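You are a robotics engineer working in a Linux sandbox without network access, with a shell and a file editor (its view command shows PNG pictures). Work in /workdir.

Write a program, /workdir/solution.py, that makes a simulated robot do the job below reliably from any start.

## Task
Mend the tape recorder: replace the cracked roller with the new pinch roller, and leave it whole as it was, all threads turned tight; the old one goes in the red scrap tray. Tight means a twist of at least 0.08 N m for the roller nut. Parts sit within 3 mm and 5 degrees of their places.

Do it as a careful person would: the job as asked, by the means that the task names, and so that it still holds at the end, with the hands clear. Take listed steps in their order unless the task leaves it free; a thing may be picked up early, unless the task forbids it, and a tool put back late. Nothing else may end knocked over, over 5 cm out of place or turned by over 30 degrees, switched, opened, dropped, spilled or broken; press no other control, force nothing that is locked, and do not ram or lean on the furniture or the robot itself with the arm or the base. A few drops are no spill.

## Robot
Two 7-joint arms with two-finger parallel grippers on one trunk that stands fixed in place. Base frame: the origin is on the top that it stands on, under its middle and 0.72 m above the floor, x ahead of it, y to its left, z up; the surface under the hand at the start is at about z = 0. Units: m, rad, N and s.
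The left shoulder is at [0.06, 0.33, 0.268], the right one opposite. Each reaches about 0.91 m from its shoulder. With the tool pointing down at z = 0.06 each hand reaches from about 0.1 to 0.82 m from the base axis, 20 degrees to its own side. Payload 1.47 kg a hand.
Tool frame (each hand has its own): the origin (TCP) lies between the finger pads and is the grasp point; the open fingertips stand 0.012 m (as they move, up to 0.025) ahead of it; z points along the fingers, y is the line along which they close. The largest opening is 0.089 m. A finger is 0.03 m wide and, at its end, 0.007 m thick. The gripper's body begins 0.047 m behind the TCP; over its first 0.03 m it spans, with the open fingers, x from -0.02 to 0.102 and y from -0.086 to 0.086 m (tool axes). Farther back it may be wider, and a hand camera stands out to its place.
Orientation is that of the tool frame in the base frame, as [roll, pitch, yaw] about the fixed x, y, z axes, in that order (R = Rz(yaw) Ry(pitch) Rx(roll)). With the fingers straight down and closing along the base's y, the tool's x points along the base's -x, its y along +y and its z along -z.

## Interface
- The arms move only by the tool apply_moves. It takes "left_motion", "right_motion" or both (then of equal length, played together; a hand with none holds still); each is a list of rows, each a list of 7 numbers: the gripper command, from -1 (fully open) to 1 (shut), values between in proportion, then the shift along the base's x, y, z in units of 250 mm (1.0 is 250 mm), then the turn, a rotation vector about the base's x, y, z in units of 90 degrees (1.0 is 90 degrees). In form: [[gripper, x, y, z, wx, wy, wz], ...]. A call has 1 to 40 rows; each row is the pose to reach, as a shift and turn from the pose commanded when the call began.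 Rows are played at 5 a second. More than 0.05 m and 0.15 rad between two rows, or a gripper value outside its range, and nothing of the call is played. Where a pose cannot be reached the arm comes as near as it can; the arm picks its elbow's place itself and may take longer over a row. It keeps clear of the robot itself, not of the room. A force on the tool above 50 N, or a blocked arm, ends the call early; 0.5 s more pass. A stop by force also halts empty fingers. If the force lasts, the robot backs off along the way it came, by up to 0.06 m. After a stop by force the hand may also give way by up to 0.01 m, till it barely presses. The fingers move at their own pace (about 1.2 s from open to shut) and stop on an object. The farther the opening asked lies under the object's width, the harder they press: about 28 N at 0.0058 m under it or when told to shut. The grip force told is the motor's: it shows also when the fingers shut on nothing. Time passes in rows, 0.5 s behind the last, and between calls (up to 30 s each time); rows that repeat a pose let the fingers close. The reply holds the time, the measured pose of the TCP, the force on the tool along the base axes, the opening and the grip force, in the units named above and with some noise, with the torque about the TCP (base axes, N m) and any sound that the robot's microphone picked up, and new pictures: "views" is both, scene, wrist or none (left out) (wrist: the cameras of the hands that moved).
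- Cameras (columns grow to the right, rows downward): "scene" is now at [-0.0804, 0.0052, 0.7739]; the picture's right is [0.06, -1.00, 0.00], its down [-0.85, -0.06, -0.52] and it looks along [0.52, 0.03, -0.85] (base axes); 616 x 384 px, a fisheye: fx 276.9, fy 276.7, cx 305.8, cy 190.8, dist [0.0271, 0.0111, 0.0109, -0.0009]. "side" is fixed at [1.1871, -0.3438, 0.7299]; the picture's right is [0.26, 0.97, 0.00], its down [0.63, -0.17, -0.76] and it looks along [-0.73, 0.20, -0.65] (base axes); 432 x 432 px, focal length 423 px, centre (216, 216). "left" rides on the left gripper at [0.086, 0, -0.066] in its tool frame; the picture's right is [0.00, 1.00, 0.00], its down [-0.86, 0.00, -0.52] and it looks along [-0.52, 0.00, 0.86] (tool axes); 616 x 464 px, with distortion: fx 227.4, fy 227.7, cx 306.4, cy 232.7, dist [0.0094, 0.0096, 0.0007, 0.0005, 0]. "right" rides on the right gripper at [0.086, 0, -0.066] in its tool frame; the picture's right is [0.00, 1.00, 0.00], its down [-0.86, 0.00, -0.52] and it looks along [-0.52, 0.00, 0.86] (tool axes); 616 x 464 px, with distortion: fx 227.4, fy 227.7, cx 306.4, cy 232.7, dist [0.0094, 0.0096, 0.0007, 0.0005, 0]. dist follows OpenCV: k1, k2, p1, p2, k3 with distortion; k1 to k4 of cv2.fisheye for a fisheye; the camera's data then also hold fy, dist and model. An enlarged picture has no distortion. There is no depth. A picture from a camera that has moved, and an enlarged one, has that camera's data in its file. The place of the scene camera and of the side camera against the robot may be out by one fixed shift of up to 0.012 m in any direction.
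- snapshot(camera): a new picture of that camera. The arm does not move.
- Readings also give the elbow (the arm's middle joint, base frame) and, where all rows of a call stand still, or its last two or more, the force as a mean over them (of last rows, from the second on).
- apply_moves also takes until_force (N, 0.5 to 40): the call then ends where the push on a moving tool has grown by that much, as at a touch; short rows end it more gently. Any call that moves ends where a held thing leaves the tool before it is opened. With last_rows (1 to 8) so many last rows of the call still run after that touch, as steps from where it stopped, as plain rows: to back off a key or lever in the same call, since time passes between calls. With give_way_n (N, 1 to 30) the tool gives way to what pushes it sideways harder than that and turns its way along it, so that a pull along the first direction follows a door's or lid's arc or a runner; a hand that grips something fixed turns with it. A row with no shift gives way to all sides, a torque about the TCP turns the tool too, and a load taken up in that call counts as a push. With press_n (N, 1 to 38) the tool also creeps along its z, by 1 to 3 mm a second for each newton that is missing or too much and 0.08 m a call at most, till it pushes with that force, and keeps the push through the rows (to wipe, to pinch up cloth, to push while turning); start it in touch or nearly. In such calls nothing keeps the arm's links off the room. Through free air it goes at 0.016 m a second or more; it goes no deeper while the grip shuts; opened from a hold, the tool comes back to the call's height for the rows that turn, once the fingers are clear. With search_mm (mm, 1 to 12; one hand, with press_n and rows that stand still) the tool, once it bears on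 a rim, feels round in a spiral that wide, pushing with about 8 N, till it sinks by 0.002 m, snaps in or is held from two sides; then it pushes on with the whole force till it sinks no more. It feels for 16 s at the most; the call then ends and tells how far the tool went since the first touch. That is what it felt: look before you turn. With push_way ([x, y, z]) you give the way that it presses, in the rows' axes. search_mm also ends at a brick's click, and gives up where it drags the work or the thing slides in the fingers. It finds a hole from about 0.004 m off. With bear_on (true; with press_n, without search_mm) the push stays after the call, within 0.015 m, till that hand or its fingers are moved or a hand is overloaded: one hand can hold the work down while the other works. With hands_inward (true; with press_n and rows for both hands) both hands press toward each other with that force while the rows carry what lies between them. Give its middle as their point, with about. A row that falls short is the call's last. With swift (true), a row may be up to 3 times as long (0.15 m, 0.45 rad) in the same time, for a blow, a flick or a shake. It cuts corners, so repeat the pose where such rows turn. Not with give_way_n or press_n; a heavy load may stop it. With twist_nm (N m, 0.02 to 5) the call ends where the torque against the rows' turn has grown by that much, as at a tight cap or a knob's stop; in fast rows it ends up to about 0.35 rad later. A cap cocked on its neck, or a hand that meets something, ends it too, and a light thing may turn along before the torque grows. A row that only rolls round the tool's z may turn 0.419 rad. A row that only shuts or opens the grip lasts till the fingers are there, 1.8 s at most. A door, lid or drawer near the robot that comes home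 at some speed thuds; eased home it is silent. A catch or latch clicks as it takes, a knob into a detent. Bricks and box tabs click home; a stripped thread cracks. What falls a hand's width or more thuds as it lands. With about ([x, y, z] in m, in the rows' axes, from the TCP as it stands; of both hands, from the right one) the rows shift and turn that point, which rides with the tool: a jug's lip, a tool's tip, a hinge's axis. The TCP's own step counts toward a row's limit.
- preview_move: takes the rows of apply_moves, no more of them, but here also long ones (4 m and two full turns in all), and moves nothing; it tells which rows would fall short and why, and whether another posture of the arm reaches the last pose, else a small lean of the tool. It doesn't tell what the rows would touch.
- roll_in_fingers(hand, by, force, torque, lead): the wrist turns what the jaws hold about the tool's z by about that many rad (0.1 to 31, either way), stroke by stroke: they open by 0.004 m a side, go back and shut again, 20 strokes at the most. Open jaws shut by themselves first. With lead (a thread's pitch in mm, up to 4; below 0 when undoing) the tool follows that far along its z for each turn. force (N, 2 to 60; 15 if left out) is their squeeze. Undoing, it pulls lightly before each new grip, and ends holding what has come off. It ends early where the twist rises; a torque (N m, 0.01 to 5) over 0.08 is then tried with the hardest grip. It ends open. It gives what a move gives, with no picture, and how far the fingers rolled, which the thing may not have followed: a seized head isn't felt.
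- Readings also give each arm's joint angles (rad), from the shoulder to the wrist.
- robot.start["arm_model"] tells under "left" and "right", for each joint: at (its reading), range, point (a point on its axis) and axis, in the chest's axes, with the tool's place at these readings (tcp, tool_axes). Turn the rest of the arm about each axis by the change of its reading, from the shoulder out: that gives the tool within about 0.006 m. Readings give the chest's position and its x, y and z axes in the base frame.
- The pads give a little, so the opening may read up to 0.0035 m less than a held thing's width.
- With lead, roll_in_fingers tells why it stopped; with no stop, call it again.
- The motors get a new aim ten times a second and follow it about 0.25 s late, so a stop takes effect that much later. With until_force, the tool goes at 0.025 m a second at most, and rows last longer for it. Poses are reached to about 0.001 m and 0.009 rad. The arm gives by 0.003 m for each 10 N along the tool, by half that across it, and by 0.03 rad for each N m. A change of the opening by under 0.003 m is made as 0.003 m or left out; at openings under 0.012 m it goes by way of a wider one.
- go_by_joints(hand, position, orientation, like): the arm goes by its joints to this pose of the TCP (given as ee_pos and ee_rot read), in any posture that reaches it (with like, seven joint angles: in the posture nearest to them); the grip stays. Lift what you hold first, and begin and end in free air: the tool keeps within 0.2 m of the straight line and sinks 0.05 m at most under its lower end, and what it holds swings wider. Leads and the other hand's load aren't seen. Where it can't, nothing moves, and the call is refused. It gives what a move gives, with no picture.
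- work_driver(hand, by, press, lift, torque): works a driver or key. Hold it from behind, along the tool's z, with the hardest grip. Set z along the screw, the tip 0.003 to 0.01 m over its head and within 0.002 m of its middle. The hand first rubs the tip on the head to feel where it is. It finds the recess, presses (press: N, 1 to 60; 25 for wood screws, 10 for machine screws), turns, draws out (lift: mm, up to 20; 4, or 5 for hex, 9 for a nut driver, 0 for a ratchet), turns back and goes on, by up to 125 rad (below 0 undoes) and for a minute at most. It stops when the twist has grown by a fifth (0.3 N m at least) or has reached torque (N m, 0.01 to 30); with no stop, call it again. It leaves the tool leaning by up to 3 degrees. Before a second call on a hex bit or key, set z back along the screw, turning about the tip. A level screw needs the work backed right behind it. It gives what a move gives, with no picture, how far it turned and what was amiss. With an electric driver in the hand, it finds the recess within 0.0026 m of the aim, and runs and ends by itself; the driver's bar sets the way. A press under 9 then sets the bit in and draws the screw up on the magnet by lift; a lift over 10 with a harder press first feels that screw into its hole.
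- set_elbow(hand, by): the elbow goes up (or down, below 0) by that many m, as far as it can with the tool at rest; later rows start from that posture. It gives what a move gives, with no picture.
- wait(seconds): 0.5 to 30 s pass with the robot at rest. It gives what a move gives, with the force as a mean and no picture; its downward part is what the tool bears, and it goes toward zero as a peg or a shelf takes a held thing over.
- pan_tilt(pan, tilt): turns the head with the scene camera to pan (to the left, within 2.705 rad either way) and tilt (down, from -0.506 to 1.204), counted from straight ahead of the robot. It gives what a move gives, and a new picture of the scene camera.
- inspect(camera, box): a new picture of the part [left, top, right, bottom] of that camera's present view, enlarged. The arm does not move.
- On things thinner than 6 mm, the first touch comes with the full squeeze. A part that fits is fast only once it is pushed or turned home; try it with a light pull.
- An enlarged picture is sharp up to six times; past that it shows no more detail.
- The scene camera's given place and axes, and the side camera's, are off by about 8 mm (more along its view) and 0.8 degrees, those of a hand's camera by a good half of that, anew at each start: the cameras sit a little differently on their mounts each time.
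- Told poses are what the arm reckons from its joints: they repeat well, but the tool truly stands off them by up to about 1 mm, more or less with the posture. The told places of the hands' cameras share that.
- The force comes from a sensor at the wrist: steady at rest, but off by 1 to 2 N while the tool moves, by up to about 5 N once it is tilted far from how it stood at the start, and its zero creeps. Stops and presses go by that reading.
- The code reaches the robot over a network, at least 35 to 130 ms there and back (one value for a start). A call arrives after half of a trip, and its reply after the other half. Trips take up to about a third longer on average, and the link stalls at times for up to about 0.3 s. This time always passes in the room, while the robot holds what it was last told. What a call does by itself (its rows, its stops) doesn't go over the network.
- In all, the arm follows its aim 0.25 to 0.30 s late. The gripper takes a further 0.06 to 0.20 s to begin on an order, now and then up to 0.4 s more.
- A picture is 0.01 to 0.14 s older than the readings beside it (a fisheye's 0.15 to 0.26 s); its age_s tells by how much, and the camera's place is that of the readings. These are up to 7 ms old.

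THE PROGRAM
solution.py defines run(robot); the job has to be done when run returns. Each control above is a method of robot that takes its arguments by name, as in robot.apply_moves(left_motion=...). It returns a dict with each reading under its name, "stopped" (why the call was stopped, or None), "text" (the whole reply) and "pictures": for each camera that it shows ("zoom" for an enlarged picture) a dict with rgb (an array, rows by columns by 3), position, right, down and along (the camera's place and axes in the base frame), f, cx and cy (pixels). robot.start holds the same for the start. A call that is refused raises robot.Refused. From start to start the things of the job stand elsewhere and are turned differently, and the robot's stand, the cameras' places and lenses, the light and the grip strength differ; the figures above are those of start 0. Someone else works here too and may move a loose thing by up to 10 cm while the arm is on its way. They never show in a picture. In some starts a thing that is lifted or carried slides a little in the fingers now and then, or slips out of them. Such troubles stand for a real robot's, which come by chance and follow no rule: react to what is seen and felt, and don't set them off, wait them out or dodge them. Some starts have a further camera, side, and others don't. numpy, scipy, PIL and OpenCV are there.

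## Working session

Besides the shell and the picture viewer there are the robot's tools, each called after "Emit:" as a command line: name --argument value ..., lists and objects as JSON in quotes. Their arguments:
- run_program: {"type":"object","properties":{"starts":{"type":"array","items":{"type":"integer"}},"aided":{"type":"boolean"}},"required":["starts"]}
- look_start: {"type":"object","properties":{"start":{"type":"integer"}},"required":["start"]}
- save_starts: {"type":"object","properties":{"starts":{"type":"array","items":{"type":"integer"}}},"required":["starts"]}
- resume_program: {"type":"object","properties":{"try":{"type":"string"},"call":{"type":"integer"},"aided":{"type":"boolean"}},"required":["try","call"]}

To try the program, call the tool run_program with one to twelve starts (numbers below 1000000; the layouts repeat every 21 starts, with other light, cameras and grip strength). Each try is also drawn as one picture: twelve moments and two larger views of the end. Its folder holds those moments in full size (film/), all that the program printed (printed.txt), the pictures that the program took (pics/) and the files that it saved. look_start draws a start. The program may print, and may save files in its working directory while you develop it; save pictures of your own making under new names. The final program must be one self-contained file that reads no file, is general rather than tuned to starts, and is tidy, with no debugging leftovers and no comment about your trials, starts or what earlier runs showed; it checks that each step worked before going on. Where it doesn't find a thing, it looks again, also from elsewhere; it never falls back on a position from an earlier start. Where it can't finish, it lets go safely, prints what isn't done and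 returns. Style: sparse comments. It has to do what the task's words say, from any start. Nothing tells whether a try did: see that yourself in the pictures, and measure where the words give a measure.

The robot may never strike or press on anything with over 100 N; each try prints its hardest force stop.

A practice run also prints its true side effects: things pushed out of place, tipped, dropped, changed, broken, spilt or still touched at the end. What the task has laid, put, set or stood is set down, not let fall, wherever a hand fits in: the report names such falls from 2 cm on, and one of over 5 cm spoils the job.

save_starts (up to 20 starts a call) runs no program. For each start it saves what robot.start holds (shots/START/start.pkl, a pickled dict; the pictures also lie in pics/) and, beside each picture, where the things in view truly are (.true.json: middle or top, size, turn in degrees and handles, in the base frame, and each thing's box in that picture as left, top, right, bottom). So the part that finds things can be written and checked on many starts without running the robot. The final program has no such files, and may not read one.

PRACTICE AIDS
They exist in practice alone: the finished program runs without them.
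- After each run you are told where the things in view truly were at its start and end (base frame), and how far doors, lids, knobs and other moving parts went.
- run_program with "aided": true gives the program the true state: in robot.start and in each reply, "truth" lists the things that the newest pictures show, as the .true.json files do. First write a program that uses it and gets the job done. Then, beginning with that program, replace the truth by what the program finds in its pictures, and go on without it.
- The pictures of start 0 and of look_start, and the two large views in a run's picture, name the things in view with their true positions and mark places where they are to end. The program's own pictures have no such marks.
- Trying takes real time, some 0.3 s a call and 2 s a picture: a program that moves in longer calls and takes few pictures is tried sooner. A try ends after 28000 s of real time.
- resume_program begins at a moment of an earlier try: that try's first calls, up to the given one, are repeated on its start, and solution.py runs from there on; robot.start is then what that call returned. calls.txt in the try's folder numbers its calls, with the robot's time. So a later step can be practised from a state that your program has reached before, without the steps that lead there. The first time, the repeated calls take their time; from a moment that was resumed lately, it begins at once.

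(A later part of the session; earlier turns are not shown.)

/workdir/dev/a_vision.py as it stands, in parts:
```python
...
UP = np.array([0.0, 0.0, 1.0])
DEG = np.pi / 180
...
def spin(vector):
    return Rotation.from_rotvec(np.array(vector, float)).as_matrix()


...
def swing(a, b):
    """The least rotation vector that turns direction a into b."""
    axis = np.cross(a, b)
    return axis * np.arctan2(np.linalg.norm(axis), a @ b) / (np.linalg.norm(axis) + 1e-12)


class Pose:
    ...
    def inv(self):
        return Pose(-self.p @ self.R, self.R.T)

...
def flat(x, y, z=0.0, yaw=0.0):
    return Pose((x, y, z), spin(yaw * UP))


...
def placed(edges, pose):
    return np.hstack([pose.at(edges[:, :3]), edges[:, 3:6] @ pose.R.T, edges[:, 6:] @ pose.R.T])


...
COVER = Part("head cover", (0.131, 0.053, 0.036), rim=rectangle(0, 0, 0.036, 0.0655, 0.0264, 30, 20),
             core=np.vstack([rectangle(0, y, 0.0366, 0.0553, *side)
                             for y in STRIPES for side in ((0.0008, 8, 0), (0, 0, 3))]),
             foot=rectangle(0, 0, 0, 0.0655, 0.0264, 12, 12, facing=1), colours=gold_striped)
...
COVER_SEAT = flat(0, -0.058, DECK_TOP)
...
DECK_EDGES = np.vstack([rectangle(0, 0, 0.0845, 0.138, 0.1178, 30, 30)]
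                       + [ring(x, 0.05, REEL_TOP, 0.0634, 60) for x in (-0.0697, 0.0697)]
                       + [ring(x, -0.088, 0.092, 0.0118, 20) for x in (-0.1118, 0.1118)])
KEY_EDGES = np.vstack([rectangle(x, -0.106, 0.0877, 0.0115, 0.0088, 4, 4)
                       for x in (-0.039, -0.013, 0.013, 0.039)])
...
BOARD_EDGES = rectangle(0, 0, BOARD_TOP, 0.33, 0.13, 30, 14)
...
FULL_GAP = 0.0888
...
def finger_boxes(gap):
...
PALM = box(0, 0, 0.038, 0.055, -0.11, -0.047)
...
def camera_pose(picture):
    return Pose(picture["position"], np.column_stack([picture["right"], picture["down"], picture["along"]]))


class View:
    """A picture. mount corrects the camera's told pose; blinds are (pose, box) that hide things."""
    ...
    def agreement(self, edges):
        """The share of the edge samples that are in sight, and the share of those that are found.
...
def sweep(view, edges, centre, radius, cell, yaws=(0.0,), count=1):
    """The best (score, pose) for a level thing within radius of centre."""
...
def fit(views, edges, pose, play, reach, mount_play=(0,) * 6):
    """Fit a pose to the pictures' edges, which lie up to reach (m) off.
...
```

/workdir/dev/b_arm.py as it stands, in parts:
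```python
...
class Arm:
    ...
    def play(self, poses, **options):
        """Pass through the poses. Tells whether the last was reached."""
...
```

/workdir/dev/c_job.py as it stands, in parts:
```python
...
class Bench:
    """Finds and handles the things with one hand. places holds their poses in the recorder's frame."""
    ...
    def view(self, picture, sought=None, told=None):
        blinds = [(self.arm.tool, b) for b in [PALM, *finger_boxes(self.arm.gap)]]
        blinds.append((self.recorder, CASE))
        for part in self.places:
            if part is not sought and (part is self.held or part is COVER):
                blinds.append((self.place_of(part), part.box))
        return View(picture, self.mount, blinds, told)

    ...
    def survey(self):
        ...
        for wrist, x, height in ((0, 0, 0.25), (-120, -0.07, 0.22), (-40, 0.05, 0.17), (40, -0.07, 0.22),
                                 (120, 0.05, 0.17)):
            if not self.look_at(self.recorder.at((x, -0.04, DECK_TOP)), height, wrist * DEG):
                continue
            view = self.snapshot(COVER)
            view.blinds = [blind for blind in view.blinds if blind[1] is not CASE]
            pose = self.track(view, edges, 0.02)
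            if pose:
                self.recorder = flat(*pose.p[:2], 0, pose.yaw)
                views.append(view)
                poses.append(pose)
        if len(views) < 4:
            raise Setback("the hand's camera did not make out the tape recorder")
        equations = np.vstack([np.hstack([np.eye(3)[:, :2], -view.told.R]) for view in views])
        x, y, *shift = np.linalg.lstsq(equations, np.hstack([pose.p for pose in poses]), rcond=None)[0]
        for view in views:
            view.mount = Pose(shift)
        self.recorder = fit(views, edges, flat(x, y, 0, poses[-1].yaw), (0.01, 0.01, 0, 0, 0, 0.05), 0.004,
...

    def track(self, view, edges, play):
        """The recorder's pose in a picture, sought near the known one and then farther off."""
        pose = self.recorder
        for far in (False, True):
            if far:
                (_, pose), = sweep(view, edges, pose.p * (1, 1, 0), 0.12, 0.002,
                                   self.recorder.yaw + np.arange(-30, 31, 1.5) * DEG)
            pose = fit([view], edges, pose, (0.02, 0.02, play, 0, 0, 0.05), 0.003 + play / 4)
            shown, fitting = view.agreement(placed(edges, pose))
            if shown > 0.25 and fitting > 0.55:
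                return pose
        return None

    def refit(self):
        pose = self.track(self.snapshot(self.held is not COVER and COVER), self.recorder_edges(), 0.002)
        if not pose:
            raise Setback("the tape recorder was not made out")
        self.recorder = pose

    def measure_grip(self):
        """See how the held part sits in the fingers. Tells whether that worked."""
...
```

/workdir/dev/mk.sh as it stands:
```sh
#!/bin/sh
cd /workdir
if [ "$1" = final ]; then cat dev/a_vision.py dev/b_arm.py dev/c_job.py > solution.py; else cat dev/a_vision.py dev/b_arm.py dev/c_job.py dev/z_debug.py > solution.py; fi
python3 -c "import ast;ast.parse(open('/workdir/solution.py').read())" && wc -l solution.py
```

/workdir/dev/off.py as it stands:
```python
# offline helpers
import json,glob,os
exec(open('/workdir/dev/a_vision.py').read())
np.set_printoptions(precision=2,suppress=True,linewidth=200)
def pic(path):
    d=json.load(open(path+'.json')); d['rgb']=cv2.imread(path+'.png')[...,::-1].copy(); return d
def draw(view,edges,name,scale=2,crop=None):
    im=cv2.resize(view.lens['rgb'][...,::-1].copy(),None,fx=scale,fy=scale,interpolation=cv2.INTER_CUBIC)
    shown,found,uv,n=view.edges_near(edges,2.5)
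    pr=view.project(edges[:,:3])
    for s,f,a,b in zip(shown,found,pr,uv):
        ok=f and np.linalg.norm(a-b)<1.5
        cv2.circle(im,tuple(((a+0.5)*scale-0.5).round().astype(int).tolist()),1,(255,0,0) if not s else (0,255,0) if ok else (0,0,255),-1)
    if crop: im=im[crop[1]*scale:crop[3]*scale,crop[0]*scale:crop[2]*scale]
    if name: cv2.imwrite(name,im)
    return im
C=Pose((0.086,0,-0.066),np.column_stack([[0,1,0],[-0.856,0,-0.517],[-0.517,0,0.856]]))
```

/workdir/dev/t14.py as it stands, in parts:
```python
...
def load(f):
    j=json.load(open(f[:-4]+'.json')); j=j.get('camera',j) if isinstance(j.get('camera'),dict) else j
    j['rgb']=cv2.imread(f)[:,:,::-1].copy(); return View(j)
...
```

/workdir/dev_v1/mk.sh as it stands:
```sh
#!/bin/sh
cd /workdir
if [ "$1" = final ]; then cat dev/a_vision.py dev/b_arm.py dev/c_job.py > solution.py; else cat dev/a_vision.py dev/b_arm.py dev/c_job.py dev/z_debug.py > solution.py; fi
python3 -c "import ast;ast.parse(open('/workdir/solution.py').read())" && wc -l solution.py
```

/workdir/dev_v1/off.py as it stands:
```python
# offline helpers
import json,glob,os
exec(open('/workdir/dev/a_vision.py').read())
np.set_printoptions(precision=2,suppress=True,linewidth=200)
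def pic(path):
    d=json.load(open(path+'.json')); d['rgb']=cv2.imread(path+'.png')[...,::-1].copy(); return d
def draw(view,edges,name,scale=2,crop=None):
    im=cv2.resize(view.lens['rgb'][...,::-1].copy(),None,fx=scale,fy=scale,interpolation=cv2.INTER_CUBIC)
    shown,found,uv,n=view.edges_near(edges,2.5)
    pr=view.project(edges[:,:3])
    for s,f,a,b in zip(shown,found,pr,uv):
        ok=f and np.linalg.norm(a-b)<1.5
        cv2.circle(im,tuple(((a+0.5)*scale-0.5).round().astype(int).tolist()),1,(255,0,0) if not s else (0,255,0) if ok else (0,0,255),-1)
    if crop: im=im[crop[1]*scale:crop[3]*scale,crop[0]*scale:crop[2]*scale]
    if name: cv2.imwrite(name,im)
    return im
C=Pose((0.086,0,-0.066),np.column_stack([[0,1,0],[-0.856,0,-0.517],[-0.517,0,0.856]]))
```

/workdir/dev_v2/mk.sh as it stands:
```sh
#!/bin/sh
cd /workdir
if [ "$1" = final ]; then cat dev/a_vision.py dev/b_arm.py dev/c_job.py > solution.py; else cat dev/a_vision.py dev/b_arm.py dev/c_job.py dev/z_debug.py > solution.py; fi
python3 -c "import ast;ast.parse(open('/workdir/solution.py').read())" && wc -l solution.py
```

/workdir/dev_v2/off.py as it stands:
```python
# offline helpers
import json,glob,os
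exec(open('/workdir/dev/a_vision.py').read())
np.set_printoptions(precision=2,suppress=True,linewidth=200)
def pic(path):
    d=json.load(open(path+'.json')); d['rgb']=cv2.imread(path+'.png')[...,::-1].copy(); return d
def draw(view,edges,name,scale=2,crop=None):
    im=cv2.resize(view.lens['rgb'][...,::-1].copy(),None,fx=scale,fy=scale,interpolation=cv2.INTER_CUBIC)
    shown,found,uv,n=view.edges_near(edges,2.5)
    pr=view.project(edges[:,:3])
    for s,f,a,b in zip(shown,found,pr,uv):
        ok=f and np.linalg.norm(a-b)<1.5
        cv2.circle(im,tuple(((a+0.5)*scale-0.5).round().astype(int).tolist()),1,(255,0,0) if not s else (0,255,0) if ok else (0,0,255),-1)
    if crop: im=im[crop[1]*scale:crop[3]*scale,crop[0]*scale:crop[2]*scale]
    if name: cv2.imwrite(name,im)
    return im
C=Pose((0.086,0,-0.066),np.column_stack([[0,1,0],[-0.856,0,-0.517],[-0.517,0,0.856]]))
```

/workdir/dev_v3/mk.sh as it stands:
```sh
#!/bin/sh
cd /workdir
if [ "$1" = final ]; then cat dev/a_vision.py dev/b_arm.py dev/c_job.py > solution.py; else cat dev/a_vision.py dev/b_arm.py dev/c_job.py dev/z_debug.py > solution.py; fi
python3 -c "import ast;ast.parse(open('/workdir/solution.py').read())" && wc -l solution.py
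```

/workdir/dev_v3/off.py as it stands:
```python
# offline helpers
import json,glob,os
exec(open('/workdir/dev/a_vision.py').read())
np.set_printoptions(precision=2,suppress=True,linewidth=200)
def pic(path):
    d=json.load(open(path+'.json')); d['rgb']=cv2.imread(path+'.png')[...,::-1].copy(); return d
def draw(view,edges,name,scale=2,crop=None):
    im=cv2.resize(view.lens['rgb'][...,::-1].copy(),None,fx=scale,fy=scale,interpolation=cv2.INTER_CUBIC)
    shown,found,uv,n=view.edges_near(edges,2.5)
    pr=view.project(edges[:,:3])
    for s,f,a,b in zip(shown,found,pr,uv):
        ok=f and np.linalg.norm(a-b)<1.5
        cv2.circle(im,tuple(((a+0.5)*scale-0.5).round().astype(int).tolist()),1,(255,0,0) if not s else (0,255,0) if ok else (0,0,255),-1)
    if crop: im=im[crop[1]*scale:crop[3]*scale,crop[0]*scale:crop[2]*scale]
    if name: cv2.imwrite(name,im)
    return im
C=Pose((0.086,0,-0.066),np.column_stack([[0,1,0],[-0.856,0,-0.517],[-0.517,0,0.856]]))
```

View /tmp/v/a.png

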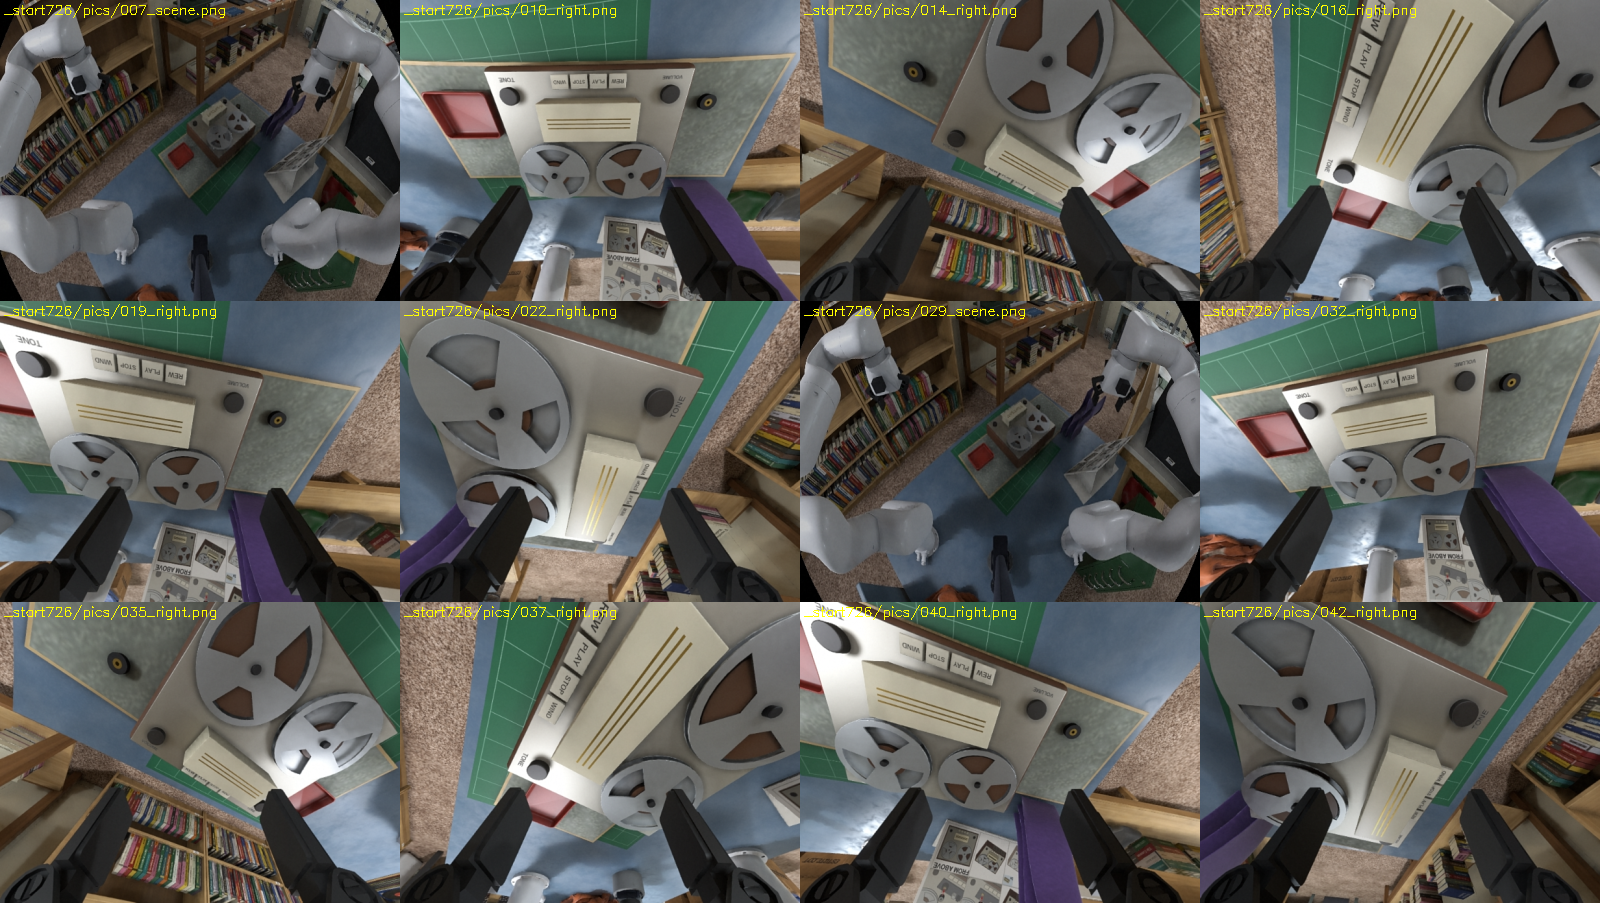

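```bash
cd /workdir; cat > dev/t15.py <<'E'
exec(open('/workdir/dev/off.py').read())
import sys
edges=np.vstack([DECK_EDGES,placed(COVER.rim,COVER_SEAT),BOARD_EDGES])
yaws=np.arange(0,360,3)*DEG
for n in ('007','029','050','071'):
    v=View(pic(f'runs/037_start726/pics/{n}_scene'))
    (s,p),=sweep(v,edges,(0.47,0,0),0.35,0.004,yaws)
    (s2,p2),=sweep(v,edges,(0.553,-0.116,0),0.03,0.004,np.arange(124,137,3)*DEG)
    print(n,round(float(s),3),p.p,round(p.yaw/DEG),'| near truth',round(float(s2),3),p2.p,round(p2.yaw/DEG),'mean',v.rgb.mean().round())
E
python3 dev/t15.py
```

```text
007 0.524 [ 0.57 -0.12  0.  ] 129 | near truth 0.547 [ 0.57 -0.12  0.  ] 130 mean 66.0
029 0.557 [ 0.57 -0.12  0.  ] 129 | near truth 0.575 [ 0.57 -0.12  0.  ] 130 mean 67.0
050 0.564 [ 0.57 -0.12  0.  ] 129 | near truth 0.584 [ 0.57 -0.12  0.  ] 130 mean 69.0
071 0.569 [ 0.57 -0.12  0.  ] 129 | near truth 0.585 [ 0.57 -0.12  0.  ] 130 mean 73.0
```

```bash
cd /workdir; cat > dev/t16.py <<'E'
exec(open('/workdir/dev/off.py').read())
import sys
edges=np.vstack([DECK_EDGES,KEY_EDGES,placed(COVER.rim,COVER_SEAT)])
truth=flat(0.553,-0.116,0,130*DEG)
d='runs/037_start726/pics/'
ims=[]
for grp in (('010','014','016','019','022'),('032','035','037','040','042'),('053','056','058','061','063'),('073','076','078','081','083')):
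    rec=flat(0.57,-0.12,0,129*DEG); print()
    for n in grp:
        p=pic(d+n+'_right'); tool=camera_pose(p)@C.inv()
        v=View(p,Pose(),[(tool,b) for b in [PALM,*finger_boxes(FULL_GAP)]])
        pose=rec; out=[]; ok=None
        for far in (False,True):
            if far: (_,pose),=sweep(v,edges,pose.p*(1,1,0),0.12,0.002,rec.yaw+np.arange(-30,31,1.5)*DEG)
            pose=fit([v],edges,pose,(0.02,0.02,0.02,0,0,0.05),0.008)
            a=v.agreement(placed(edges,pose)); out.append(f'{((pose.p-truth.p)*1000).round(1)} {pose.yaw/DEG:.1f} {a[0]:.2f} {a[1]:.2f}')
            if a[0]>0.25 and a[1]>0.55: ok=pose; break
        if ok: rec=flat(*ok.p[:2],0,ok.yaw)
        f=fit([v],edges,pose,(0.02,0.02,0.02,0.02,0.02,0.05),0.004); a=v.agreement(placed(edges,f))
        print(n,'OK ' if ok else 'BAD',' | '.join(out),f' || with tilt {a[1]:.2f} {(swing(UP,f.R[:,2])/DEG).round(1)}')
        if grp[0]=='010': ims.append(draw(v,placed(edges,pose),None,1))
cv2.imwrite('/tmp/v/a.png',np.vstack([np.hstack(ims[:3]),np.hstack(ims[3:]+[ims[0]*0])]))
E
python3 dev/t16.py; echo; cat runs/02[2-4]_*/printed.txt runs/03[23]_*/printed.txt | grep "survey" | awk -F'mount' '{print $2}' | tr -d '[]' | awk '{r=sqrt($4*$4+$5*$5+$6*$6)/10; t=sqrt($1*$1+$2*$2+$3*$3); printf "%.2f/%.1f\n", r,t}' | sort -g | tail -8 | tr '\n' ' '
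```

```text
010 OK  [13.  -1.8  1.8] 127.7 0.99 0.27 | [ 2.8  4.7 11.3] 130.1 0.96 0.92  || with tilt 0.93 [-0.5 -0.1  0. ]
014 BAD [ 0.8 -3.7  6.3] 129.7 0.84 0.43 | [ 3.  -4.4  4.4] 129.9 0.85 0.47  || with tilt 0.58 [ 1.9  0.1 -0. ]
016 OK  [ 5.3 -1.5 10.5] 130.0 0.69 0.85  || with tilt 0.91 [-0.4  0.3  0. ]
019 OK  [ 2.5  5.7 10.3] 130.0 0.96 0.87  || with tilt 0.90 [-0.6 -0.4  0. ]
022 BAD [-1.   2.   2.9] 129.9 0.94 0.42 | [-2.   1.7  4.1] 130.2 0.94 0.46  || with tilt 0.51 [-0.  -1.6  0. ]

032 OK  [13.3 -2.4  1.5] 127.5 1.00 0.28 | [ 4.   4.  11.5] 130.0 0.97 0.94  || with tilt 0.94 [-0.5 -0.2  0. ]
035 BAD [ 2.7 -2.6  3.4] 129.8 0.89 0.46 | [ 1.5 -5.7  7.3] 130.1 0.87 0.55  || with tilt 0.58 [ 0.5 -0.3  0. ]
037 OK  [ 5.4 -0.3 10.8] 130.1 0.72 0.86  || with tilt 0.93 [-0.4  0.2  0. ]
040 OK  [1.5 5.6 9.9] 130.0 0.97 0.86  || with tilt 0.88 [-0.5 -0.4  0. ]
042 BAD [-0.9  1.4  2.6] 129.9 0.92 0.40 | [-2.   1.2  4. ] 130.1 0.92 0.40  || with tilt 0.39 [ 0.4 -0.8  0. ]

053 OK  [14.2 -2.2  3.6] 126.9 1.00 0.24 | [ 4.7  3.2 11.5] 130.1 0.99 0.91  || with tilt 0.91 [-0.5 -0.1  0. ]
056 BAD [ 2.7 -2.3  3.9] 129.8 0.95 0.45 | [ -4.1 -10.9   2.2] 130.2 0.90 0.36  || with tilt 0.40 [ 0.8  0.8 -0. ]
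058 OK  [ 5.3  0.6 10.7] 130.0 0.75 0.86  || with tilt 0.92 [-0.4  0.2  0. ]
061 OK  [0.4 6.  9.4] 130.1 0.94 0.82  || with tilt 0.88 [-0.6 -0.4  0. ]
063 BAD [-4.9  3.6  4.7] 130.0 0.87 0.45 | [-3.   0.8  5. ] 130.3 0.87 0.41  || with tilt 0.80 [ 0.4 -0.4  0. ]

073 OK  [10.7 -0.4  6.1] 128.6 1.00 0.35 | [ 5.3  1.1 11.6] 130.1 1.00 0.90  || with tilt 0.91 [-0.5  0.1  0. ]
076 BAD [ 2.3 -3.5  5.1] 130.0 0.86 0.43 | [ 0.6 -5.2  4.9] 130.9 0.85 0.47  || with tilt 0.52 [ 2.1 -0.1  0. ]
078 OK  [ 4.7 -2.7 10.9] 130.0 0.68 0.83  || with tilt 0.91 [-0.2  0.4  0. ]
081 OK  [ 4.4  4.5 11. ] 130.0 0.94 0.86  || with tilt 0.90 [-0.6 -0.4  0. ]
083 OK  [-1.4  2.8  3.9] 130.1 0.92 0.49 | [-7.1  3.7 10.7] 129.7 0.92 0.84  || with tilt 0.90 [ 0.5 -0.6  0. ]

0.77/4.8 0.78/6.0 0.82/3.5 0.92/10.0 0.92/8.1 0.96/4.9 0.96/5.3 1.02/4.9 
```

View /tmp/v/a.png

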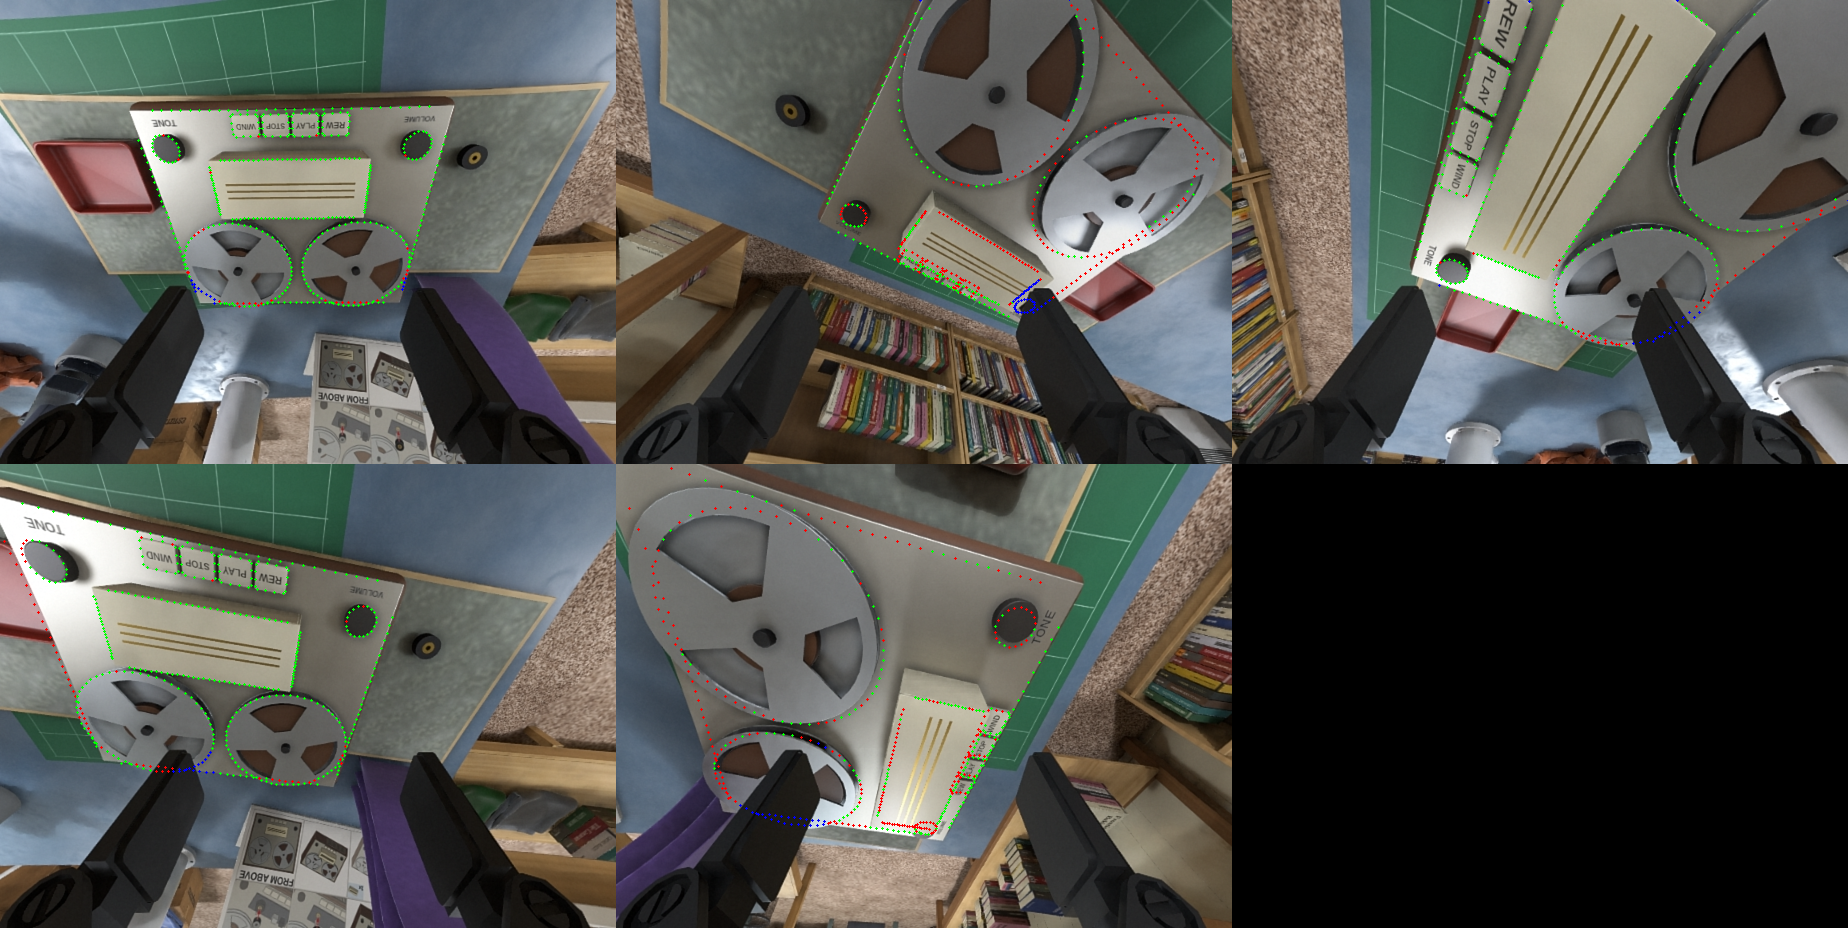

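```bash
cd /workdir; python3 - <<'E'
p='dev/c_job.py'; s=open(p).read()
def rep(a,b):
    global s
    assert s.count(a)==1,(s.count(a),a)
    s=s.replace(a,b)
i=s.index("    def track(self, view, edges, play):"); j=s.index("    def refit(self):")
s=s[:i]+'''    def track(self, view, edges, play):
        """The recorder's pose in a picture, or None. Its height may seem off by up to play."""
        def starts():
            yield self.recorder
            yaws, count = self.recorder.yaw + np.arange(-30, 31, 1.5) * DEG, int(play / 0.006)
            for level in sorted(range(-count, count + 1), key=abs):
                centre = (*self.recorder.p[:2], 0.006 * level)
                yield sweep(view, edges, centre, 0.12, 0.002, yaws)[0][1]

        best, most = None, 0.55
        for start in starts():
            pose = fit([view], edges, start, (0.02, 0.02, play, 0, 0, 0.05), 0.003 + play / 4)
            shown, fitting = view.agreement(placed(edges, pose))
            if shown > 0.25 and fitting > most:
                best, most = pose, fitting
            if most > 0.7:
                break
        return best

'''+s[j:]
rep("                self.recorder = flat(*pose.p[:2], 0, pose.yaw)\n","                self.recorder = pose\n")
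open(p,'w').write(s)
E
cat dev/a_vision.py dev/b_arm.py dev/c_job.py > /tmp/new_sol.py; cp dev/final_034.py /tmp/old_sol.py
cat > dev/t17.py <<'E'
import sys,glob,json,pickle,time,importlib,os
os.environ['OMP_NUM_THREADS']='1'
sys.path.insert(0,'/tmp')
import numpy as np, cv2
cv2.setNumThreads(1)
from multiprocessing import Pool
S=importlib.import_module(sys.argv[1]); scale=float(sys.argv[2])
start=pickle.load(open(sorted(glob.glob('/workdir/shots/*/start.pkl'))[0],'rb'))
C=S.Pose((0.086,0,-0.066),np.column_stack([[0,1,0],[-0.856,0,-0.517],[-0.517,0,0.856]]))
def pic(f):
    d=json.load(open(f[:-4]+'.json')); d['rgb']=cv2.imread(f)[...,::-1].copy(); return d
def survey(d,err):
    fs=[f for f in sorted(glob.glob(d+'/pics/*.png')) if '/000_' not in f][:6]
    it=iter(fs[1:])
    class R:
        def pan_tilt(pan,tilt): return {'pictures':{'scene':pic(fs[0])}}
        def snapshot(camera):
            p=pic(next(it)); c=S.camera_pose(p); b.arm.tool=c@C.inv(); c=c@err
            p.update(position=c.p,right=c.R[:,0],down=c.R[:,1],along=c.R[:,2]); return {'pictures':{camera:p}}
    R.start=start
    b=S.Bench(R); b.look_at=lambda *a: True
    for a in b.arms: a.park=lambda: None
    try: b.survey()
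    except S.Setback as e: return str(e)
    return b
def one(d):
    t=time.process_time(); b=survey(d,S.Pose()); t=time.process_time()-t
    if isinstance(b,str): return f'{d[-8:]} plain FAIL {b}'
    rng=np.random.default_rng(int(d[-3:])); out=f'{d[-8:]} mount {(b.mount.p*1000).round(0)} cpu {t:.0f}'
    if scale:
        u=rng.normal(size=2); w=rng.normal(size=3)
        want=S.Pose(scale*np.array([*(0.006*u/np.linalg.norm(u)),0.014*rng.choice([-1,1])]),S.spin(scale*S.DEG*w/np.linalg.norm(w)))
        c=survey(d,b.mount@want.inv())
        out+=' FAIL '+c if isinstance(c,str) else f' -> rec {np.linalg.norm(c.recorder.p-b.recorder.p)*1000:.1f} mount {np.linalg.norm(c.mount.p-want.p)*1000:.1f}'
    return out
if __name__=='__main__':
    with Pool(2) as P:
        for r in P.imap(one,sorted(sum((glob.glob(a) for a in sys.argv[3:]),[]))): print(r,flush=True)
E
echo OLD; python3 dev/t17.py old_sol 1 'runs/037_*' | cut -c1-110; echo NEW; time python3 dev/t17.py new_sol 1 'runs/037_*' | cut -c1-110
```

```text
OLD
start500 mount [-2.  2.  6.] cpu 4 FAIL the hand's camera did not make out the tape recorder
start507 mount [-2.  2.  5.] cpu 4 -> rec 0.2 mount 0.4
start514 mount [ 1. -2. -9.] cpu 5 FAIL the hand's camera did not make out the tape recorder
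start521 mount [ 2.  3. -3.] cpu 5 -> rec 0.0 mount 0.0
start528 mount [-2.  2. 11.] cpu 5 FAIL the hand's camera did not make out the tape recorder
start535 mount [ 0.  3. -6.] cpu 4 -> rec 0.1 mount 0.5
start602 mount [-2. -0. 12.] cpu 5 FAIL the hand's camera did not make out the tape recorder
start610 mount [ 1.  1. -6.] cpu 3 FAIL the hand's camera did not make out the tape recorder
start618 mount [ 1.  4. -3.] cpu 4 -> rec 0.3 mount 0.6
start726 plain FAIL the hand's camera did not make out the tape recorder
start834 mount [1. 6. 8.] cpu 9 -> rec 0.0 mount 0.2
start942 mount [ 2. -3. -4.] cpu 4 FAIL the hand's camera did not make out the tape recorder
NEW
start500 mount [-2.  2.  6.] cpu 4 -> rec 0.0 mount 0.0
start507 mount [-2.  2.  5.] cpu 4 -> rec 0.0 mount 0.1
start514 mount [ 1. -2. -9.] cpu 5 -> rec 0.0 mount 0.0
start521 mount [ 2.  3. -3.] cpu 4 -> rec 0.0 mount 0.0
start528 mount [-2.  2. 11.] cpu 5 -> rec 0.0 mount 0.0
start535 mount [ 0.  3. -6.] cpu 12 -> rec 0.0 mount 0.0
start602 mount [-2. -0. 12.] cpu 5 -> rec 0.0 mount 0.0
start610 mount [ 1.  1. -6.] cpu 4 -> rec 0.0 mount 0.1
start618 mount [ 1.  4. -3.] cpu 4 -> rec 0.0 mount 0.0
start726 mount [ 3.  1. 13.] cpu 12 -> rec 0.0 mount 0.0
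start834 mount [1. 6. 8.] cpu 14 -> rec 0.0 mount 0.0
start942 mount [ 2. -3. -4.] cpu 4 -> rec 0.0 mount 0.0
real	2m17.748s
user	4m29.203s
sys	0m0.342s
```

```bash
cd /workdir; python3 dev/t17.py new_sol 1.4 'runs/034_*' 'runs/035_*' 'runs/032_start209' | cut -c1-110
```

```text
start209 mount [-2. -0.  5.] cpu 4 -> rec 0.0 mount 0.0
start400 mount [ 1. -2.  8.] cpu 10 -> rec 0.0 mount 0.0
start401 mount [ -1.   2. -13.] cpu 6 -> rec 0.0 mount 0.1
start402 mount [ 1. -1.  2.] cpu 3 -> rec 0.0 mount 0.0
start403 mount [-3.  3. -4.] cpu 4 -> rec 0.0 mount 0.1
start404 mount [-1.  1. -7.] cpu 4 -> rec 0.0 mount 0.1
start405 mount [-5.  4. -7.] cpu 4 -> rec 0.0 mount 0.0
start406 mount [ 2.  4. -5.] cpu 3 -> rec 0.0 mount 0.1
start407 mount [-6. -6.  1.] cpu 7 -> rec 0.0 mount 0.0
start408 mount [ 3.  7. -3.] cpu 14 -> rec 0.0 mount 0.2
start409 mount [ -1.   3. -10.] cpu 4 -> rec 0.0 mount 0.1
start410 mount [ 4. -3. -5.] cpu 6 -> rec 0.0 mount 0.3
start411 mount [ 1. -0.  1.] cpu 3 -> rec 0.0 mount 0.1
start412 mount [ 1.  0. -2.] cpu 12 -> rec 0.0 mount 0.1
start413 mount [ 2. -0.  4.] cpu 3 -> rec 0.0 mount 0.1
start414 mount [-0. -2.  5.] cpu 3 -> rec 0.0 mount 0.0
start415 mount [1. 1. 1.] cpu 13 -> rec 0.0 mount 0.1
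start416 mount [3. 6. 0.] cpu 6 -> rec 0.0 mount 0.1
start417 mount [-6.  1.  1.] cpu 8 -> rec 0.0 mount 0.1
start418 mount [ 1.  2. -4.] cpu 3 -> rec 0.0 mount 0.1
start419 mount [ 4.  1. -1.] cpu 13 -> rec 0.0 mount 0.0
start420 mount [-1. -2. -5.] cpu 6 -> rec 0.0 mount 0.1
start431 mount [-3. -1. -4.] cpu 4 -> rec 0.0 mount 0.1
start432 mount [ 1.  3. -3.] cpu 4 -> rec 0.0 mount 0.1
start433 mount [-3. -1. -5.] cpu 13 -> rec 0.0 mount 0.1
```

```bash
cd /workdir; dev/mk.sh final; cmp solution.py /tmp/new_sol.py && cp solution.py dev/final_038.py; awk 'length>110' solution.py | wc -l
```

```text
1204 solution.py
0
```

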